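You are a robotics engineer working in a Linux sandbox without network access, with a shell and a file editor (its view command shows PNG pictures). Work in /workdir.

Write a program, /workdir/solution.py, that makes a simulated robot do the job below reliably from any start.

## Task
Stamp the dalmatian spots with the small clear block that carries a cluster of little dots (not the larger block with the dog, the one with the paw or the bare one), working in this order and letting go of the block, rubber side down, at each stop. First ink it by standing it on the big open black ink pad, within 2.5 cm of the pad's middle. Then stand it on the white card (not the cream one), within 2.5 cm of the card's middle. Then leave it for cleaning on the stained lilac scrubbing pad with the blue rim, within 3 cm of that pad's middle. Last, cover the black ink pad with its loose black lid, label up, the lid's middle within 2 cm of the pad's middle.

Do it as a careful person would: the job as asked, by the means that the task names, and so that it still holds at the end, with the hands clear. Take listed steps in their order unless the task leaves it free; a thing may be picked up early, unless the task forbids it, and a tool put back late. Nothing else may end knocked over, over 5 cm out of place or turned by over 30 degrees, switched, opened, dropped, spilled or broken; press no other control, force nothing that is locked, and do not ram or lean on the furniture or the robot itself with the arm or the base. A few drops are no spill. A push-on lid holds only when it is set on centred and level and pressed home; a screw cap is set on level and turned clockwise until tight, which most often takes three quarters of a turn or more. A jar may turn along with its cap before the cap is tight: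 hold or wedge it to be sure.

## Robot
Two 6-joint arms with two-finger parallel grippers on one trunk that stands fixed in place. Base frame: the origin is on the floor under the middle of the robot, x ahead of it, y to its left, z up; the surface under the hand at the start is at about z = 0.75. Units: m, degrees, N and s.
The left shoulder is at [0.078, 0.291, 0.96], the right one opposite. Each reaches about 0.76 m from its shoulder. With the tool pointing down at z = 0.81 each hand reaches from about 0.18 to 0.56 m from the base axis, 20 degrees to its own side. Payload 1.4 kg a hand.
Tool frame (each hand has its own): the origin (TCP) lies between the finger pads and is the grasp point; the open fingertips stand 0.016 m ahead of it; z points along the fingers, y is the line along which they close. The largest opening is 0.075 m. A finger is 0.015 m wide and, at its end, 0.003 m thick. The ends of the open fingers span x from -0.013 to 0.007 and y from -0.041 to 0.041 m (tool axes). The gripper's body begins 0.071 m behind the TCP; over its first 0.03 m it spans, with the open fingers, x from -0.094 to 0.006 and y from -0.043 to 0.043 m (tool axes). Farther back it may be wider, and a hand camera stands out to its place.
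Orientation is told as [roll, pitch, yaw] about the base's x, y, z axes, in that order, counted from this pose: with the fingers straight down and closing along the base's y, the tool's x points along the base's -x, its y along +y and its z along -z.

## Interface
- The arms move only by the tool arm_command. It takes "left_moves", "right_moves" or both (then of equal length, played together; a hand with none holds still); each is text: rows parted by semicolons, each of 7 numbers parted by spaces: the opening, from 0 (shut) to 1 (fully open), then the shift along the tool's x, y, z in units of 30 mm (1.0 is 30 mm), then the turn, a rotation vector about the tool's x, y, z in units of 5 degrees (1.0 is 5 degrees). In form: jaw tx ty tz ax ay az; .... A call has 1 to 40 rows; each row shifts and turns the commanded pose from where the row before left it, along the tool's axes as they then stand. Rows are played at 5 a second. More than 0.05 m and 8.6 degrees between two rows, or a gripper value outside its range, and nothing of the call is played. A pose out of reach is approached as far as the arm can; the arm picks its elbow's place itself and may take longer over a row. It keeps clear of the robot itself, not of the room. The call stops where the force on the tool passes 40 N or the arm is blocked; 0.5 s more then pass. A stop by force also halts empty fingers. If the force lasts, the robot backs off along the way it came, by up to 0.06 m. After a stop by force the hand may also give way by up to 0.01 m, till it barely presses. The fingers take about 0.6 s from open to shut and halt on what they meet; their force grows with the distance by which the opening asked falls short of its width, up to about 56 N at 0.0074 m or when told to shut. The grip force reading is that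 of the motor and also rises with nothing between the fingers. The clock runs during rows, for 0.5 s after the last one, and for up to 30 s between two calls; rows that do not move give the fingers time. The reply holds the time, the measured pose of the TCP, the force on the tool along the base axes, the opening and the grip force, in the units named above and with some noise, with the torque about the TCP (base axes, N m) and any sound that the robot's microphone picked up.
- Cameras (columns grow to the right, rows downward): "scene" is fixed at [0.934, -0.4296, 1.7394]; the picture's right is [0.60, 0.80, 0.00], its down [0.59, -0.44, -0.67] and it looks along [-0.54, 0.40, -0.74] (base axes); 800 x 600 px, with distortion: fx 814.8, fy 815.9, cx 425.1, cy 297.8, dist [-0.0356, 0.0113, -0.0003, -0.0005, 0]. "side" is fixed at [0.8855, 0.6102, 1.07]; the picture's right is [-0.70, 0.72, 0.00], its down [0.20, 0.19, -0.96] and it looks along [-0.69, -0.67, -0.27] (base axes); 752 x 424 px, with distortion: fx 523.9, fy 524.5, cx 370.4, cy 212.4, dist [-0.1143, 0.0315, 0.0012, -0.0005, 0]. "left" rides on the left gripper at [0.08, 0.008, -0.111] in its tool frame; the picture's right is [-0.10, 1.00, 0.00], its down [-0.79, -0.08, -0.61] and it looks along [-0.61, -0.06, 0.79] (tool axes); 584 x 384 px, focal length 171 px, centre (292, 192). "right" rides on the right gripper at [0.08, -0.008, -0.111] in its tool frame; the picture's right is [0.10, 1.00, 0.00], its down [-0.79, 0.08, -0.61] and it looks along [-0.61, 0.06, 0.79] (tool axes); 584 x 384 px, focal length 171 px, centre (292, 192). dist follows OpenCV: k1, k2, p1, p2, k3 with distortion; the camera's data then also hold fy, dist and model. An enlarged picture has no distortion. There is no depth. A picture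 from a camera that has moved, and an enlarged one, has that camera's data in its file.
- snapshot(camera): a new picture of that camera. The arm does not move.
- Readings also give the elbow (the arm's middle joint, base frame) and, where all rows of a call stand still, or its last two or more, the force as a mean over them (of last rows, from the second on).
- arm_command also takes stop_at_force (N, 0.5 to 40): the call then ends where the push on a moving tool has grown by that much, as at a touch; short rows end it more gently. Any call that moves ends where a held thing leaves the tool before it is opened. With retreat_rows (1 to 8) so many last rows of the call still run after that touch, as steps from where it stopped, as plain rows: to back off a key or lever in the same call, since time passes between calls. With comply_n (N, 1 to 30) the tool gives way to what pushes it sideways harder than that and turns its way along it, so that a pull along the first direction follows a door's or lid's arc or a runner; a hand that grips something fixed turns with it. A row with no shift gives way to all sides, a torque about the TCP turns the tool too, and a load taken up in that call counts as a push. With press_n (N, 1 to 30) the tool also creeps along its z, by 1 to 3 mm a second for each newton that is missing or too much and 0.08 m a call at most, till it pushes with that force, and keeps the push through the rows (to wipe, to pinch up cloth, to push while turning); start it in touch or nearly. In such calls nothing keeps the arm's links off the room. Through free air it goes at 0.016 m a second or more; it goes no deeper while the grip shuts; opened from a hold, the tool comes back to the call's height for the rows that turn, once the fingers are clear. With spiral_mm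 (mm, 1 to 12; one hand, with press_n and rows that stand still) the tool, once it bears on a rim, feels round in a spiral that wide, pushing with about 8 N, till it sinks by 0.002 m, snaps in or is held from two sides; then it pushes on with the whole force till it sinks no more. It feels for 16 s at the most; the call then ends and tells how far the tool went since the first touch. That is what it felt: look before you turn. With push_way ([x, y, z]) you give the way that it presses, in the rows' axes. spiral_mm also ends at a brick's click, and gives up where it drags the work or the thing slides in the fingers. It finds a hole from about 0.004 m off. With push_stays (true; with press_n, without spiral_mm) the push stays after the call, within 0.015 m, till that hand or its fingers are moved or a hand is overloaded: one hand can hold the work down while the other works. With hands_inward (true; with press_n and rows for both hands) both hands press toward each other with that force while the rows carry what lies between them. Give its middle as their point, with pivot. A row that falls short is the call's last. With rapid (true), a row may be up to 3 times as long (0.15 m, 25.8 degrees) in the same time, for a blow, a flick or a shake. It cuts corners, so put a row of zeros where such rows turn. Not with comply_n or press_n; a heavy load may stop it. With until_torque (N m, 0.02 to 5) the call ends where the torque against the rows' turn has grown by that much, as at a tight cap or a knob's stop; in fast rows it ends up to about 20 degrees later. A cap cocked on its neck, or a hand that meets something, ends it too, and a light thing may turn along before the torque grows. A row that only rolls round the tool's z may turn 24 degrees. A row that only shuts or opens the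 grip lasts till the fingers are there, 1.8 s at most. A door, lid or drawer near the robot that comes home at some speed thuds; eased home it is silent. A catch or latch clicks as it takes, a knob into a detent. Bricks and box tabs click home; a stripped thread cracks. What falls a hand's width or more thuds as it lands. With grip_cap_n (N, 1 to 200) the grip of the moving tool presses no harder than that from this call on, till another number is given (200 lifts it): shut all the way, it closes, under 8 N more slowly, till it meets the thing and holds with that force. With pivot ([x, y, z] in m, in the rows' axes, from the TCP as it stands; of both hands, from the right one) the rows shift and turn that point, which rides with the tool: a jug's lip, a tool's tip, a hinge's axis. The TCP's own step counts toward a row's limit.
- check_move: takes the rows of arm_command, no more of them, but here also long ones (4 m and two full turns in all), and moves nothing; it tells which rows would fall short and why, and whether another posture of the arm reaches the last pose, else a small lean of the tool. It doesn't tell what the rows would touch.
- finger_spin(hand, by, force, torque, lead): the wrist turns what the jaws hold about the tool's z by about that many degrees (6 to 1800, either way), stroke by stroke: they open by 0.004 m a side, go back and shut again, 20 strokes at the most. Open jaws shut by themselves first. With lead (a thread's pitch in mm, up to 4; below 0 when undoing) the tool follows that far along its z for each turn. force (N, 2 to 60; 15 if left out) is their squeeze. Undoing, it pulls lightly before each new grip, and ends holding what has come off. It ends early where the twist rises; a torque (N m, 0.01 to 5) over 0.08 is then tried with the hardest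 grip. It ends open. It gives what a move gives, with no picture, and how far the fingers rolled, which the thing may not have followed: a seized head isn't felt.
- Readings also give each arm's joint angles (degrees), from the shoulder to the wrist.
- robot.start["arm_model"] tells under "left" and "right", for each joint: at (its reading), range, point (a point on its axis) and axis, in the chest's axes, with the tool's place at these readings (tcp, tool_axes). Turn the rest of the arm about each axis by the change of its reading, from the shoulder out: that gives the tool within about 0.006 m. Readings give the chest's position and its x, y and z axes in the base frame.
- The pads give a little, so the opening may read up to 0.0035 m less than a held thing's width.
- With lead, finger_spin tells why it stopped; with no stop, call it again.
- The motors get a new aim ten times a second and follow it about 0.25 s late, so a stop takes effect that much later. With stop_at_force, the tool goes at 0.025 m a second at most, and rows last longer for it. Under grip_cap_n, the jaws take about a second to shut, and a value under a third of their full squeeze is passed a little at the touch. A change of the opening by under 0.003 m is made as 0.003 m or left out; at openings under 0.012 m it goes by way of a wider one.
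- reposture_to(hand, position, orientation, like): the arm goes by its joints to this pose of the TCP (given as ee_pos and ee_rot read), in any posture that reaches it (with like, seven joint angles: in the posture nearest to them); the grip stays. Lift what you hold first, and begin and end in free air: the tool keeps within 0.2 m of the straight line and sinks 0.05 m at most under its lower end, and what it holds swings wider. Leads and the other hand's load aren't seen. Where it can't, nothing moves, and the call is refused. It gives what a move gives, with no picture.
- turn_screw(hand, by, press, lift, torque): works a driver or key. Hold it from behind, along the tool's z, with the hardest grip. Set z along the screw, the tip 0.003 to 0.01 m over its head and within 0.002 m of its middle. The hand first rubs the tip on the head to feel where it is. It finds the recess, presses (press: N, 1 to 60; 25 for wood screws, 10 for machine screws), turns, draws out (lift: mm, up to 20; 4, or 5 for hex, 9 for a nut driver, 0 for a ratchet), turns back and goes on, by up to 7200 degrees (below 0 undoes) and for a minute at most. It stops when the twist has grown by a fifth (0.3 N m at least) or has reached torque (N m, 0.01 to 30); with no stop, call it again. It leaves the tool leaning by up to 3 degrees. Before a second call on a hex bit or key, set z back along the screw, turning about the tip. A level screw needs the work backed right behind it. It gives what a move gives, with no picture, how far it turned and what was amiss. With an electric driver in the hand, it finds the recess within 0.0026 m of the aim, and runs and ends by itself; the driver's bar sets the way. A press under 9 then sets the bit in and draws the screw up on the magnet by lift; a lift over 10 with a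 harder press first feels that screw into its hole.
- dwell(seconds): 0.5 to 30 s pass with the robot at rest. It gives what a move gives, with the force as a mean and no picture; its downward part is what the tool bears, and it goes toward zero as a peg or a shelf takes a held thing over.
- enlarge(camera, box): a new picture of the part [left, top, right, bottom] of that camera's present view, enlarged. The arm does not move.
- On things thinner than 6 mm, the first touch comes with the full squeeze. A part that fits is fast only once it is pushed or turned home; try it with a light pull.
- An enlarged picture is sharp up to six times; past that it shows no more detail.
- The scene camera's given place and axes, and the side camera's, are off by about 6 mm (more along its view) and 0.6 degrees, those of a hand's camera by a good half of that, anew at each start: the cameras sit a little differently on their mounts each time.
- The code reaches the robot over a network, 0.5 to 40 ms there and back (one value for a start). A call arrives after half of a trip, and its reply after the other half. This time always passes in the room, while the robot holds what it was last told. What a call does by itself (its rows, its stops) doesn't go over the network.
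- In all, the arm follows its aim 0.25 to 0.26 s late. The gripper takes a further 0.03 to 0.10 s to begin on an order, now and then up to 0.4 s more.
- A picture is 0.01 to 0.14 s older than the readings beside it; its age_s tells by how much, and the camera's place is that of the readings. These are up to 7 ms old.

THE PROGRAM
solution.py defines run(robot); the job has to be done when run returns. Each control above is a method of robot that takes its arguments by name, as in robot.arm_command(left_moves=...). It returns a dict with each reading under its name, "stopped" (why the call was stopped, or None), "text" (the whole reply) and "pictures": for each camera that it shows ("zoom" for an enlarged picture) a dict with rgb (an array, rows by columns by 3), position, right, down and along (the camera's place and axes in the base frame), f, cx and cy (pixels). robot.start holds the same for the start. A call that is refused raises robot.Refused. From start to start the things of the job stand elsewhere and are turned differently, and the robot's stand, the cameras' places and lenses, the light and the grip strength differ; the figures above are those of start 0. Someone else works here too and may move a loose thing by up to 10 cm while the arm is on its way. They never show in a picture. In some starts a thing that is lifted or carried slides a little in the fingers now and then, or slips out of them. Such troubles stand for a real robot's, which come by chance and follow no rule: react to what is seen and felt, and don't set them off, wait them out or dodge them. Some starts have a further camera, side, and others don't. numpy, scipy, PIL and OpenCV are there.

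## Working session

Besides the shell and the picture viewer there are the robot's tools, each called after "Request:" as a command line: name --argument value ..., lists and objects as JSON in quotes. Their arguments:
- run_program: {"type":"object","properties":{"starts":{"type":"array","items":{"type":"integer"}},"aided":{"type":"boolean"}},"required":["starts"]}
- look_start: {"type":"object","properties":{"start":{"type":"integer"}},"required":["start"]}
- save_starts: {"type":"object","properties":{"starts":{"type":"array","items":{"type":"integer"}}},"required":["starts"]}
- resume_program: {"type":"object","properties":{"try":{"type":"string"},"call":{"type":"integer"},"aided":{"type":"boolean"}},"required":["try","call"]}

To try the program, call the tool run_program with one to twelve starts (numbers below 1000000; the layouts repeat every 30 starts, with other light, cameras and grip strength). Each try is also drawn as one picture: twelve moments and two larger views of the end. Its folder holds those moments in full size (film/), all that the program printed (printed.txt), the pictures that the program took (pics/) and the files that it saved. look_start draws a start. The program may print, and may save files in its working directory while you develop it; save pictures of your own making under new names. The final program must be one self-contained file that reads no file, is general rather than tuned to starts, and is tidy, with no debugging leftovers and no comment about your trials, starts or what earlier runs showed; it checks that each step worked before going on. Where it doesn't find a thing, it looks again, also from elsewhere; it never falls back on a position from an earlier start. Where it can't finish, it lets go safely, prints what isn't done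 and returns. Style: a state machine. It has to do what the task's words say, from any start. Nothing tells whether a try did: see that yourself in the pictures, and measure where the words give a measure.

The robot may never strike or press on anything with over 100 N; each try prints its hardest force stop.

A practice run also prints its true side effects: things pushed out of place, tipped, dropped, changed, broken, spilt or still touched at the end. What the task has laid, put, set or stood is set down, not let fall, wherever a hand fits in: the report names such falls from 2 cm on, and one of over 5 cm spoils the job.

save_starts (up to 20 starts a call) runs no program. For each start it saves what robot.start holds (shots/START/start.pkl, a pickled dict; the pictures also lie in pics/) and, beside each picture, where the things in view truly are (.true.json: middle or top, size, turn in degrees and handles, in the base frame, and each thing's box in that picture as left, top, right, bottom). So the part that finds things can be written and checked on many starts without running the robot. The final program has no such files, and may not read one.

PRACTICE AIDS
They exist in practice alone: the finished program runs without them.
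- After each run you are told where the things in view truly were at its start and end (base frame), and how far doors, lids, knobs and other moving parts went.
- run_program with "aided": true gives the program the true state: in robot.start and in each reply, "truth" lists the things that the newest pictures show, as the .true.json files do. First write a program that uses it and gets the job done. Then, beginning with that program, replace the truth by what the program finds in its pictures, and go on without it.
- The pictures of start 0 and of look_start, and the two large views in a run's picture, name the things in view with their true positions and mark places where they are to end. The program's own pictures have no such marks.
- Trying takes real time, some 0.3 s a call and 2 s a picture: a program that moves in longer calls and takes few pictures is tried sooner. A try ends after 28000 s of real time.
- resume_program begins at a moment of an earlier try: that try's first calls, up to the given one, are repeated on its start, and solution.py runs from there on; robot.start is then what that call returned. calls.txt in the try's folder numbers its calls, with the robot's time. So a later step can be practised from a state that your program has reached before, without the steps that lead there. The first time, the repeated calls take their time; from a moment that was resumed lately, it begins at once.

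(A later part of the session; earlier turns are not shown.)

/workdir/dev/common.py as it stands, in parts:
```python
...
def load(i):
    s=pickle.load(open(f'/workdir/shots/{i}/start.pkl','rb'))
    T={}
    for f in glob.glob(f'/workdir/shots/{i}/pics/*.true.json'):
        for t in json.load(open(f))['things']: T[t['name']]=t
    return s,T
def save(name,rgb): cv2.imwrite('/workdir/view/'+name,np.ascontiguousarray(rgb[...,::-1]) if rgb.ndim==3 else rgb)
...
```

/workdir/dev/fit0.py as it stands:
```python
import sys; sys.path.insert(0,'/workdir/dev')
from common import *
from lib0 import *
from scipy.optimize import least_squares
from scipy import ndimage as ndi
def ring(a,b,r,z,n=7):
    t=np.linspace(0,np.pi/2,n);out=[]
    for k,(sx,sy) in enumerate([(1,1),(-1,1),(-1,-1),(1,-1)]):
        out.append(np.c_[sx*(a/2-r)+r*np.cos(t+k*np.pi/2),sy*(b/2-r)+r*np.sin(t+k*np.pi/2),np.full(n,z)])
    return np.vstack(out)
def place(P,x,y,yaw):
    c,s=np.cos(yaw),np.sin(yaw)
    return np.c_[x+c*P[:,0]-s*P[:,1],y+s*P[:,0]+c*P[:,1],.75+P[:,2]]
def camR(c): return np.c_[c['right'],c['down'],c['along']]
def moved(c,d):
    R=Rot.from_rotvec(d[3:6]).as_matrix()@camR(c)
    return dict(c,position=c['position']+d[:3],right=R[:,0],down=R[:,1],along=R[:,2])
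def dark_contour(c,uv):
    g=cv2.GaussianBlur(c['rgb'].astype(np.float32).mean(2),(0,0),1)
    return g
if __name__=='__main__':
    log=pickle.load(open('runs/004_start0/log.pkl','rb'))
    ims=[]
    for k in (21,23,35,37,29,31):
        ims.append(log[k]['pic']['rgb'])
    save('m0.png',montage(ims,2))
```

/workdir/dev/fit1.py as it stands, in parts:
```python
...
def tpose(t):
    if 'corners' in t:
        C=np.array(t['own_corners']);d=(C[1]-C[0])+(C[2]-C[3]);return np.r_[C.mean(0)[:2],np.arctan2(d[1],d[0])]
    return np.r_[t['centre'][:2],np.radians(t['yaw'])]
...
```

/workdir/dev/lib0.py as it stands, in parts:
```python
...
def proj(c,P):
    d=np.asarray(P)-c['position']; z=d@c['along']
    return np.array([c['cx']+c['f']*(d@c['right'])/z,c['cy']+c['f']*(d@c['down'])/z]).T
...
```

View /workdir/view/m0.png

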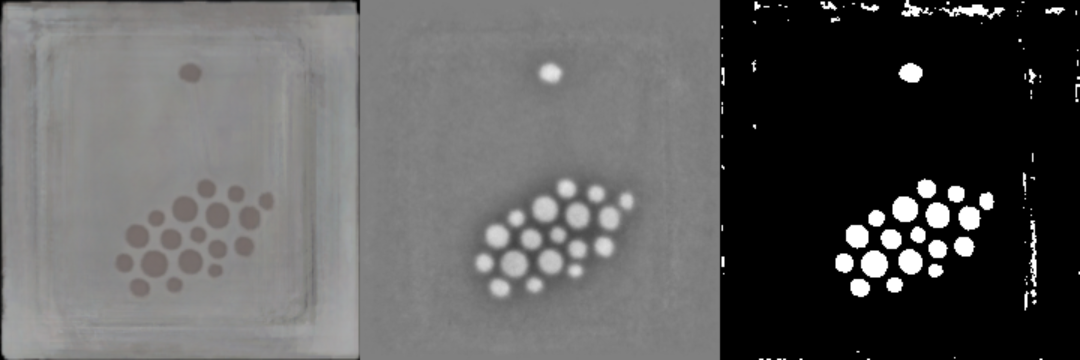

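```bash
cd /workdir
cat > dev/tri.py <<'E'
import sys; sys.path.insert(0,"/workdir/dev")
from fit1 import *
def ray(c,u,v):
    x=cv2.undistortPoints(np.array([[[u,v]]],float),np.array([[c['f'],0,c['cx']],[0,c['fy'],c['cy']],[0,0,1]]),c['dist'])[0,0]
    d=camR(c)@[*x,1];return c['position'],d/np.linalg.norm(d)
def tri(L):
    A=0;b=0
    for i,u,v in L:
        o,d=ray(load(i)[0]['pictures']['scene'],u,v);M=np.eye(3)-np.outer(d,d);A=A+M;b=b+M@o
    return np.linalg.solve(A,b)
print(tri([(0,78,415),(1,53,243),(12,52,234)]),tri([(0,90,439),(1,70,273),(12,65,274)]),tri([(0,16,305),(1,65,97),(12,56,153)]))
data=pickle.load(open('dev/data.pkl','rb'));ims=[]
g=np.mgrid[-.04:.04:.00025,-.055:.055:.00025];G=np.c_[g[1].ravel(),-g[0].ravel(),np.full(g[0].size,.0108)]
MT=pickle.load(open('dev/mounts.pkl','rb'))
for n in (1,3,6,8,12,19):
    log=pickle.load(open(f'runs/005_start{n}/log.pkl','rb'));T=log[0]['truth'];b=tpose(T['black ink pad lid'])
    for l in log[1:]:
        if l['tag']=='black ink pad lid':
            x=[x for x in data if x['n']==n and np.allclose(x['q'],l['q']) and x['side']==l['side']]
            if not x or 'lid' not in x[0]['E']: continue
            m=MT[n,l['side']];c=moved(moved(l['pic'],np.r_[l['R']@m[:3],l['R']@m[3:]]),x[0]['d'])
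            uv=proj(c,place(G,*b)).reshape(*g[0].shape,2).astype(np.float32)-.5
            im=cv2.remap(c['rgb'],uv,None,cv2.INTER_LINEAR);ims.append(im*(130/np.median(im[:10])))
avg=np.median(ims,0).clip(0,255).astype(np.uint8);gr=avg.mean(2)
print(len(ims));ys=np.abs(np.diff(gr[:,100:340].mean(1)));xs=np.abs(np.diff(gr[185:250].mean(0)));xs2=np.abs(np.diff(gr[70:135].mean(0)))
from scipy.signal import find_peaks
print([(40-(k+.5)/4) for k in find_peaks(ys,8,distance=6)[0]],[((k+.5)/4-55) for k in find_peaks(xs,8,distance=6)[0]],[((k+.5)/4-55) for k in find_peaks(xs2,8,distance=6)[0]])
save('m0.png',avg)
E
python3 dev/tri.py
```

```text
[ 0.1806 -0.4298  0.8652] [ 0.1799 -0.4318  0.8058] [-0.0638 -0.4318  0.8616]
18
[np.float64(32.875), np.float64(6.625), np.float64(-5.375), np.float64(-24.125), np.float64(-34.375)] [np.float64(-48.375), np.float64(-40.125), np.float64(38.375), np.float64(48.625)] [np.float64(-48.625), np.float64(48.375)]
```

View /workdir/view/m0.png

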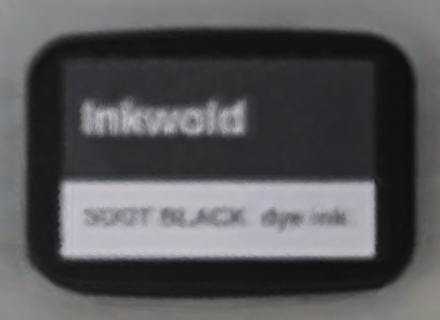

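```bash
cd /workdir && ls -la . dev runs | head -100 && cat dev/common.py dev/lib0.py
```

```text
.:
total 44
drwxr-xr-x  8 agent agent 4096 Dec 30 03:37 .
drwxr-xr-x 22 root  root  4096 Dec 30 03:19 ..
drwxr-xr-x  2 agent agent 4096 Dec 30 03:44 dev
drwxr-xr-x  2 agent agent 4096 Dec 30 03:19 pics
drwxr-xr-x 12 agent agent 4096 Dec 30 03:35 runs
drwxr-xr-x 42 agent agent 4096 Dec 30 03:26 shots
-rw-r--r--  1 agent agent 5192 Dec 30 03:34 solution.py
drwxr-xr-x  3 agent agent 4096 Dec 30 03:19 start0
drwxr-xr-x  2 agent agent 4096 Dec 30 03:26 view

dev:
total 5848
drwxr-xr-x 2 agent agent    4096 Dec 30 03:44 .
drwxr-xr-x 8 agent agent    4096 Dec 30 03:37 ..
-rw-r--r-- 1 agent agent     704 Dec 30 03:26 common.py
-rw-r--r-- 1 agent agent 1683584 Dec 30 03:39 data.pkl
-rw-r--r-- 1 agent agent 4148426 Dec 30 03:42 dotims.pkl
-rw-r--r-- 1 agent agent    3194 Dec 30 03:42 dots0.py
-rw-r--r-- 1 agent agent   77399 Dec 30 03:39 errs.pkl
-rw-r--r-- 1 agent agent    1332 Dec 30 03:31 exp1.py
-rw-r--r-- 1 agent agent    1881 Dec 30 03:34 exp2.py
-rw-r--r-- 1 agent agent     699 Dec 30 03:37 fing.py
-rw-r--r-- 1 agent agent     908 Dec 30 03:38 fing2.py
-rw-r--r-- 1 agent agent    3124 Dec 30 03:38 fing3.py
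-rw-r--r-- 1 agent agent    1058 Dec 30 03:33 fit0.py
-rw-r--r-- 1 agent agent    3737 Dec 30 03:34 fit1.py
-rw-r--r-- 1 agent agent    1515 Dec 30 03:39 fit2.py
-rw-r--r-- 1 agent agent    2401 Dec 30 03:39 fit3.py
-rw-r--r-- 1 agent agent    2980 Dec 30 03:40 fit4.py
-rw-r--r-- 1 agent agent    2247 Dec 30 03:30 kin.py
-rw-r--r-- 1 agent agent    3262 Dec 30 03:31 lib0.py
-rw-r--r-- 1 agent agent    1477 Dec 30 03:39 mounts.pkl
-rw-r--r-- 1 agent agent    1841 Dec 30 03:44 tri.py

runs:
total 48
drwxr-xr-x 12 agent agent 4096 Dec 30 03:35 .
drwxr-xr-x  8 agent agent 4096 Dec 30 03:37 ..
drwxr-xr-x  4 agent agent 4096 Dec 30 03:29 003_start0
drwxr-xr-x  4 agent agent 4096 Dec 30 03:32 004_start0
drwxr-xr-x  4 agent agent 4096 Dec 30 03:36 005_start1
drwxr-xr-x  4 agent agent 4096 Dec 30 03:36 005_start10
drwxr-xr-x  4 agent agent 4096 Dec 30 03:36 005_start12
drwxr-xr-x  4 agent agent 4096 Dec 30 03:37 005_start14
drwxr-xr-x  4 agent agent 4096 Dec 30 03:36 005_start19
drwxr-xr-x  4 agent agent 4096 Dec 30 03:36 005_start3
drwxr-xr-x  4 agent agent 4096 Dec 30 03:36 005_start6
drwxr-xr-x  4 agent agent 4096 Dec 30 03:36 005_start8
import pickle,json,glob,numpy as np,cv2
def load(i):
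    s=pickle.load(open(f'/workdir/shots/{i}/start.pkl','rb'))
    T={}
    for f in glob.glob(f'/workdir/shots/{i}/pics/*.true.json'):
        for t in json.load(open(f))['things']: T[t['name']]=t
    return s,T
def save(name,rgb): cv2.imwrite('/workdir/view/'+name,np.ascontiguousarray(rgb[...,::-1]) if rgb.ndim==3 else rgb)
def montage(ims,cols):
    h=max(i.shape[0] for i in ims); w=max(i.shape[1] for i in ims)
    rows=(len(ims)+cols-1)//cols
    M=np.zeros((rows*h,cols*w,3),np.uint8)
    for k,i in enumerate(ims):
        if i.ndim==2: i=np.dstack([i]*3)
        M[k//cols*h:k//cols*h+i.shape[0],k%cols*w:k%cols*w+i.shape[1]]=i
    return M
import numpy as np, pickle, time, cv2
from scipy.spatial.transform import Rotation as Rot
np.set_printoptions(precision=4,suppress=True,linewidth=170)
R0=np.diag([-1.,1,-1])
def rot(rpy): return Rot.from_euler('xyz',rpy,degrees=True).as_matrix()@R0
def rpy(R): return Rot.from_matrix(R@R0).as_euler('xyz',degrees=True)
def tool(yaw,tilt): return rot([0,-tilt,yaw])
BASE={'left':np.array([.06,.3]),'right':np.array([.06,-.3])}
def ik(side,p,R):
    W=p-0.044*R[:,0]-0.1663*R[:,2]
    v=W[:2]-BASE[side]; r=np.hypot(*v); u=np.r_[v/r,0]; n=np.array([-u[1],u[0],0])
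    s=R[:,2]@n; d=R[:,2]-s*n; d/=np.linalg.norm(d)
    a=r-0.02-0.074*(d@u); h=W[2]-0.96-0.074*d[2]
    D=np.hypot(a,h); l1,l2=.264,.2523
    b=np.arccos(np.clip((D*D-l1*l1-l2*l2)/(2*l1*l2),-1,1))
    j2=np.arctan2(a,h)-np.arctan2(l2*np.sin(b),l1+l2*np.cos(b))
    j4=np.arctan2(d@u,d[2])%(2*np.pi)-j2-b
    x0=np.cross(n,d)
    j6=np.arctan2(np.cross(x0,R[:,0])@R[:,2],x0@R[:,0])
    return l1+l2-D,np.degrees([np.arctan2(u[1],u[0]),j2,b,j4,np.arcsin(s),j6])+[0,0,13.75,-13.75,90,0]
class Arm:
    def __init__(s,robot,side,log):
        s.robot=robot;s.side=side;s.log=log;s.read(robot.start);s.cp=s.p.copy();s.cR=s.R.copy();s.jaw=1
    def read(s,r):
        s.r=r;s.p=np.array(r[s.side+'_ee_pos']);s.R=rot(r[s.side+'_ee_rot']);s.q=np.array(r[s.side+'_joint angles']);s.f=np.array(r[s.side+'_force']);s.w=r[s.side+'_opening']
    def rows(s,way,jaw,step=0.03,ang=7):
        out=[];p0,R=s.cp,s.cR.copy()
        for p1,R1 in way:
            rv=Rot.from_matrix(R.T@R1).as_rotvec()
            n=int(max(1,np.ceil(np.linalg.norm(p1-p0)/step),np.ceil(np.degrees(np.linalg.norm(rv))/ang)))
            for i in range(n):
                d=R.T@(p1-p0)/n/0.03; a=np.degrees(rv/n)/5
                out.append(' '.join(f'{v:.5f}' for v in [jaw,*d,*a])); R=R@Rot.from_rotvec(rv/n).as_matrix()
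            p0=p1
        return out
    def go(s,way,jaw=None,step=0.03,**kw):
        if jaw is not None: s.jaw=jaw
        way=[(np.array(p,float),R) for p,R in way]
        rw=s.rows(way,s.jaw,step)
        for k in range(0,len(rw),40):
            r=s.robot.arm_command(**{s.side+'_moves':'; '.join(rw[k:k+40])},**kw); s.read(r)
        s.cp,s.cR=way[-1]
        print(s.side,'t',r['t'],'cmd',s.cp,rpy(s.cR).round(1),'err mm',((s.p-s.cp)*1e3).round(1),np.degrees(Rot.from_matrix(s.R@s.cR.T).as_rotvec()).round(1),'F',s.f,'w',s.w,r[s.side+'_finger_force'],'q',s.q,r['stopped'] or '',[l for l in r['text'].split('\n') if not l.startswith(('left_','right_','chest','t:','left joints','right joints'))])
        return r
    def pic(s,tag,box=None,cam=None):
        cam=cam or s.side
        r=s.robot.snapshot(camera=cam) if box is None else s.robot.enlarge(camera=cam,box=[int(v) for v in box])
        c=list(r['pictures'].values())[0]
        s.log.append(dict(tag=tag,cam=cam,pic=c,p=s.p,R=s.R,q=s.q,w=s.w,side=s.side,truth={t['name']:t for t in r.get('truth',[])}))
        return c
def proj(c,P):
    d=np.asarray(P)-c['position']; z=d@c['along']
    return np.array([c['cx']+c['f']*(d@c['right'])/z,c['cy']+c['f']*(d@c['down'])/z]).T
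def boxat(c,P,zoom):
    u,v=proj(c,P);H,W=c['rgb'].shape[:2];w,h=W/zoom,H/zoom
    u=np.clip(u,w/2,W-w/2);v=np.clip(v,h/2,H-h/2)
    return [u-w/2,v-h/2,u+w/2,v+h/2]
```

```bash
cd /workdir && cat dev/fit0.py dev/fit1.py dev/dots0.py dev/fing3.py
```

```text
import sys; sys.path.insert(0,'/workdir/dev')
from common import *
from lib0 import *
from scipy.optimize import least_squares
from scipy import ndimage as ndi
def ring(a,b,r,z,n=7):
    t=np.linspace(0,np.pi/2,n);out=[]
    for k,(sx,sy) in enumerate([(1,1),(-1,1),(-1,-1),(1,-1)]):
        out.append(np.c_[sx*(a/2-r)+r*np.cos(t+k*np.pi/2),sy*(b/2-r)+r*np.sin(t+k*np.pi/2),np.full(n,z)])
    return np.vstack(out)
def place(P,x,y,yaw):
    c,s=np.cos(yaw),np.sin(yaw)
    return np.c_[x+c*P[:,0]-s*P[:,1],y+s*P[:,0]+c*P[:,1],.75+P[:,2]]
def camR(c): return np.c_[c['right'],c['down'],c['along']]
def moved(c,d):
    R=Rot.from_rotvec(d[3:6]).as_matrix()@camR(c)
    return dict(c,position=c['position']+d[:3],right=R[:,0],down=R[:,1],along=R[:,2])
def dark_contour(c,uv):
    g=cv2.GaussianBlur(c['rgb'].astype(np.float32).mean(2),(0,0),1)
    return g
if __name__=='__main__':
    log=pickle.load(open('runs/004_start0/log.pkl','rb'))
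    ims=[]
    for k in (21,23,35,37,29,31):
        ims.append(log[k]['pic']['rgb'])
    save('m0.png',montage(ims,2))
import sys; sys.path.insert(0,"/workdir/dev")
from fit0 import *
SH={'pad':lambda v:np.vstack([ring(v[0],v[1],v[2],0.0005),ring(v[0],v[1],v[2],v[3]),ring(v[4],v[5],v[6],.0148)]),
    'lid':lambda v:np.vstack([ring(v[0],v[1],v[2],0.0003),ring(v[0],v[1],v[2],v[3])]),
    'scrub':lambda v:np.vstack([ring(v[0],v[1],v[2],0.0005),ring(v[0],v[1],v[2],v[3]),ring(v[4],v[5],v[6],.0138)]),
    'card':lambda v:ring(v[0],v[1],0.0002,0.0003,2)}
V0={'pad':[.1,.069,.014,.005,.078,.048,.003],'lid':[.097,.066,.013,.010],'scrub':[.128,.104,.012,.009,.112,.088,.006],'card':[.108,.084]}
NM={'pad':'black ink pad','lid':'black ink pad lid','scrub':'stamp scrubbing pad','card':'white card scrap'}
def tpose(t):
    if 'corners' in t:
        C=np.array(t['own_corners']);d=(C[1]-C[0])+(C[2]-C[3]);return np.r_[C.mean(0)[:2],np.arctan2(d[1],d[0])]
    return np.r_[t['centre'][:2],np.radians(t['yaw'])]
def feat(c,k):
    x=c['rgb'].astype(np.float32)
    if k in('pad','lid'): f=np.log(x.mean(2)+25)
    elif k=='card': f=-np.log(x.mean(2)+25)*3
    else: f=-(x[...,2]-x[...,0])/(x.mean(2)+20)*3
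    return cv2.GaussianBlur(f,(0,0),.8)
def edges(c,F,P,rng):
    if ((P-c['position'])@c['along']).min()<.03: return None
    uv=proj(c,P);h=cv2.convexHull(uv.astype(np.float32),returnPoints=False)[:,0]
    I=[];J=[];W=[];N=[]
    for i,j in zip(h,np.roll(h,-1)):
        d=uv[j]-uv[i];L=np.hypot(*d)
        if L<.3: continue
        n=max(1,int(L/4))
        for w in (np.arange(n)+.5)/n: I.append(i);J.append(j);W.append(w);N.append([d[1]/L,-d[0]/L])
    I,J,W,N=map(np.array,(I,J,W,N))
    q=proj(c,P[I]*(1-W[:,None])+P[J]*W[:,None]); s=np.arange(-rng,rng+.1,.5)
    X=q[:,None]+s[None,:,None]*N[:,None]
    pr=ndi.map_coordinates(F,[X[...,1]-.5,X[...,0]-.5],order=1,cval=np.nan)
    g=pr[:,3:]-pr[:,:-3]; ok=np.isfinite(g).all(1); g=np.nan_to_num(g); k=g.argmax(1); k2=np.clip(k,1,g.shape[1]-2); r=np.arange(len(k))
    a,b,e=g[r,k2-1],g[r,k2],g[r,k2+1]; off=np.clip((a-e)/(2*(a-2*b+e)-1e-9),-1,1)
    t=s[0]+.75+.5*(k2+off); ok&=(k==k2)&(b>.12)
    return I[ok],J[ok],W[ok],N[ok],(q+t[:,None]*N)[ok]
def res(c,P,E):
    I,J,W,N,o=E
    return ((proj(c,P[I]*(1-W[:,None])+P[J]*W[:,None])-o)*N).sum(1)
def fitcam(c,objs,d0=np.zeros(6),V=V0,rngs=(30,20,12,8,5,3,3)):
    d=d0.copy();F={k:feat(c,k) for k in objs};P={k:place(SH[k](V[k]),*objs[k]) for k in objs}
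    for rng in rngs:
        cc=moved(c,d);E={k:edges(cc,F[k],P[k],rng) for k in objs};E={k:e for k,e in E.items() if e is not None and len(e[0])>10}
        if not E: return d,None,{}
        f=lambda d:np.r_[np.concatenate([res(moved(c,d),P[k],E[k]) for k in E]),d[:3]/.01,d[3:]/.08]
        r=least_squares(f,d,loss='cauchy',f_scale=max(rng/6,.5),x_scale=.01);d=r.x
    return d,np.median(abs(r.fun)),E
if __name__=='__main__':
    log=pickle.load(open('runs/004_start0/log.pkl','rb'));T=load(0)[1]
    objs={k:tpose(T[n]) for k,n in NM.items()};ims=[]
    for i in range(8,len(log),2):
        l=log[i];d,m,E=fitcam(l['pic'],objs)
        z=log[i+1];d2,m2,E2=fitcam(z['pic'],objs,d,rngs=(8,5,3,3))
        Q=Rot.from_rotvec(d[3:]).as_matrix();c=l['pic'];tcp=c['position']+d[:3]+Q@(l['p']-c['position'])-l['p']
        print(i,l['side'],l['q'][[0,1,3,4,5,6]].round(0),'cam',(d[:3]*1e3).round(1),'tcp',(tcp*1e3).round(1),'rot tool',np.degrees(l['R'].T@d[3:]).round(1),'%.2f'%m,{k:len(e[0]) for k,e in E.items()},(d2[:3]*1e3).round(1),np.degrees(l['R'].T@d2[3:]).round(1))
        im=c['rgb'].copy()
        for k in objs:
            uv=proj(moved(c,d),place(SH[k](V0[k]),*objs[k]))
            if k in E: cv2.polylines(im,[cv2.convexHull(((uv-.5)*16).astype(np.int32))],True,(255,0,0),1,cv2.LINE_AA,4)
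        ims.append(im)
    save('m0.png',montage([ims[k] for k in (1,3,5,6,9,13)],2))
import sys; sys.path.insert(0,"/workdir/dev")
from fit1 import *
MT=pickle.load(open('dev/mounts.pkl','rb'))
def refr(c,P,top,n=1.49):
    C=c['position'];d=P[:,:2]-C[:2];D=np.linalg.norm(d,axis=1);H=C[2]-top;h=top-P[:,2];s=np.zeros(len(P))
    for _ in range(6):
        si=(D-s)/np.hypot(D-s,H)/n;s=h*si/np.sqrt(1-si*si)
    return np.c_[P[:,:2]-d/D[:,None]*s[:,None],np.full(len(P),top)]
data=pickle.load(open('dev/data.pkl','rb'));ims=[];tops=[]
g=np.mgrid[-.03:.03:.00025,-.03:.03:.00025];G=np.c_[g[1].ravel(),-g[0].ravel(),np.full(g[0].size,.001)]
for n in (1,3,6,8,12,19):
    log=pickle.load(open(f'runs/005_start{n}/log.pkl','rb'));T=log[0]['truth'];b=tpose(T['small acrylic block'])
    for l in log[1:]:
        if l['tag']=='blockzoom':
            x=[x for x in data if x['n']==n and np.allclose(x['q'],l['q']) and x['side']==l['side']]
            if not x or sum(len(e[0])>25 for e in x[0]['E'].values())<2: continue
            m=MT[n,l['side']];c=moved(moved(l['pic'],np.r_[l['R']@m[:3],l['R']@m[3:]]),x[0]['d'])
        elif l['tag']=='block6': c=l['pic'];continue
        else: continue
        uv=proj(c,refr(c,place(G,*b),.77)).reshape(240,240,2).astype(np.float32)-.5
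        ims.append(cv2.remap(c['rgb'],uv,None,cv2.INTER_LINEAR))
        uv=proj(c,place(G+[0,0,.019],*b)).reshape(240,240,2).astype(np.float32)-.5
        tops.append(cv2.remap(c['rgb'],uv,None,cv2.INTER_LINEAR))
print(len(ims));pickle.dump(ims,open('dev/dotims.pkl','wb'))
nm=lambda i:np.clip(i*(140/np.median(i)),0,255).astype(np.uint8)
save('m0.png',montage([nm(i) for i in ims[:12]]+[nm(i) for i in tops[:6]],6))
def ft(i):
    x=np.log(i.astype(np.float32)+8);f=x[...,0]-.5*(x[...,1]+x[...,2]);return f-cv2.GaussianBlur(f,(0,0),12)
F=[ft(i) for i in ims];ref=F[11];acc=[];W=[]
for it in range(3):
    acc=[];W=[];rg=[]
    for f,i in zip(F,ims):
        r=cv2.matchTemplate(f,ref[105:205,55:175].copy(),cv2.TM_CCOEFF_NORMED);_,v,_,(x,y)=cv2.minMaxLoc(r)
        M=np.array([[1,0,x-55],[0,1,y-105]],np.float32)
        try:
            mk=np.zeros((240,240),np.uint8);mk[100:205,55:190]=1;mk[25:70,105:145]=1
            _,M=cv2.findTransformECC(ref,f,M,cv2.MOTION_AFFINE,(3,50,1e-5),mk,5)
        except cv2.error: continue
        W.append(M);acc.append(cv2.warpAffine(f,M,(240,240),flags=cv2.WARP_INVERSE_MAP|1));rg.append(cv2.warpAffine(nm(i),M,(240,240),flags=cv2.WARP_INVERSE_MAP|1))
    Mm=np.median(W,0).astype(np.float32);ref=cv2.warpAffine(np.median(acc,0),Mm,(240,240));avg=cv2.warpAffine(np.median(rg,0).astype(np.uint8),Mm,(240,240))
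print(np.array([(M@[120,150,1]-[120,150])/4 for M in W]).round(1).T,np.array([np.sqrt(np.linalg.det(M[:,:2])) for M in W]).round(2))
g=avg.astype(np.float32).mean(2);m=(g<(np.median(g[60:100,70:110])+np.median(g[ref>np.percentile(ref,98)]))/2)&(ref>0)
n,lab,st,ce=cv2.connectedComponentsWithStats(m.astype(np.uint8),connectivity=4)
print([(round(c[0]/4-30,1),round(30-c[1]/4,1),round((s[4]/np.pi)**.5/4,2)) for s,c in zip(st[1:].tolist(),ce[1:].tolist()) if s[4]>20])
print(avg[60:100,70:110].mean((0,1)),avg[m].mean(0))
save('m0.png',cv2.resize(montage([avg,np.clip(128+ref*1500,0,255).astype(np.uint8),m.astype(np.uint8)*255],3),None,fx=1.5,fy=1.5))
import sys; sys.path.insert(0,"/workdir/dev")
from fit0 import *
# half outline of the finger at +y: inner edge from root to tip, then outer edge
V=np.array([[-34,37.5,-27.5],[-20,37.5,-4.5],[-6.3,37.5,12.5],[4.9,38.1,16.4],[4.9,41.2,16.4],[7.8,42.9,-6.5],[7.8,44.5,-14.8],[7.8,52,-32.5]])*1e-3
cases=[]
for n in (1,3,6,8,10,12,14,19):
  log=pickle.load(open(f'runs/005_start{n}/log.pkl','rb'))
  for h in ('left','right'):
    L=[l for l in log if l.get('cam')==h and l['pic']['f']<172]
    G=np.array([l['pic']['rgb'].mean(2)/np.percentile(l['pic']['rgb'],70) for l in L])
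    g=np.percentile(G,75,axis=0);l=L[0];c=l['pic']
    Z=[l for l in log if l.get('cam')==h and l['tag']=='fingers']
    gz=np.max([l['pic']['rgb'].mean(2)/np.percentile(l['pic']['rgb'],70) for l in Z],0)
    t=lambda c:dict(position=l['R'].T@(c['position']-l['p']),right=l['R'].T@c['right'],down=l['R'].T@c['down'],along=l['R'].T@c['along'],f=c['f'],cx=c['cx'],cy=c['cy'])
    cases.append((n,h,t(c),cv2.GaussianBlur(g,(0,0),.6),t(Z[0]['pic']),cv2.GaussianBlur(gz,(0,0),1)))
def pts(V):
    out=[];T=[]
    for s in (1,-1):
        W=V*[1,s,1]
        for i in range(len(W)-1):
            n=[6,6,4,3,8,3,6][i]
            for w in (np.arange(n)+.5)/n: out.append(W[i]*(1-w)+W[i+1]*w);T.append((W[i+1]-W[i])*s)
    return np.array(out),np.array(T)
def meas(c,g,V,rng):
    P,T=pts(V);q=proj(c,P);d=proj(c,P+T*.01)-q;d/=np.linalg.norm(d,axis=1)[:,None];N=np.c_[d[:,1],-d[:,0]]
    s=np.arange(-rng,rng+.1,.25);X=q[:,None]+s[None,:,None]*N[:,None]
    pr=ndi.map_coordinates(g,[X[...,1]-.5,X[...,0]-.5],order=1,mode='nearest');gr=pr[:,4:]-pr[:,:-4]
    k=gr.argmax(1);return N,q+(s[0]+.5+.25*k)[:,None]*N,gr.max(1)>.08
D=np.zeros((len(cases),6))
free=[(0,0),(1,0),(2,0),(3,1),(4,1),(5,1),(6,1),(7,1)]
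def mk(v):
    W=V.copy()
    for (i,j),x in zip(free,v): W[i,j]+=x
    W[3:5,0]+=v[-1]
    return W
v=np.zeros(len(free)+1)
for it,rng in enumerate((8,5,3,2,2,2)):
    M=[(meas(moved(c,D[k]),g,mk(v),rng),meas(moved(cz,D[k]),gz,mk(v),rng*2.5)) for k,(n,h,c,g,cz,gz) in enumerate(cases)]
    def f(x):
        P,_=pts(mk(x[:len(v)]));D=x[len(v):].reshape(-1,6);r=[]
        for k,(n,h,c,g,cz,gz) in enumerate(cases):
            for cc,(N,o,ok),sg in zip((c,cz),M[k],(.5,1.2)): r.append((((proj(moved(cc,D[k]),P)-o)*N).sum(1))[ok]/sg)
        return np.r_[np.concatenate(r),(D[:,:3]/.002).ravel(),(D[:,3:]/.003).ravel(),D.mean(0)[:3]/.0002,x[:len(v)]/(.0001 if it<2 else .005)]
    r=least_squares(f,np.r_[v,D.ravel()],loss='soft_l1',x_scale=.001,max_nfev=8);v=r.x[:len(v)];D=r.x[len(v):].reshape(-1,6);print(np.median(abs(r.fun)))
print((mk(v)*1e3).round(1))
for k,cs in enumerate(cases): print(cs[:2],(D[k,:3]*1e3).round(1),np.degrees(D[k,3:]).round(2),((cs[2]['position']+D[k,:3])*1e3).round(1))
ims=[]
for k in (0,3,4,9):
    n,h,c,g,cz,gz=cases[k];im=np.dstack([np.clip(gz*200,0,255).astype(np.uint8)]*3)
    for u in proj(moved(cz,D[k]),pts(mk(v))[0]): cv2.circle(im,(int(u[0]),int(u[1])),1,(255,0,0),-1)
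    ims.append(im[60:330])
save('m0.png',montage(ims,2))
pickle.dump({c[:2]:D[k] for k,c in enumerate(cases)},open('dev/mounts.pkl','wb'))
```

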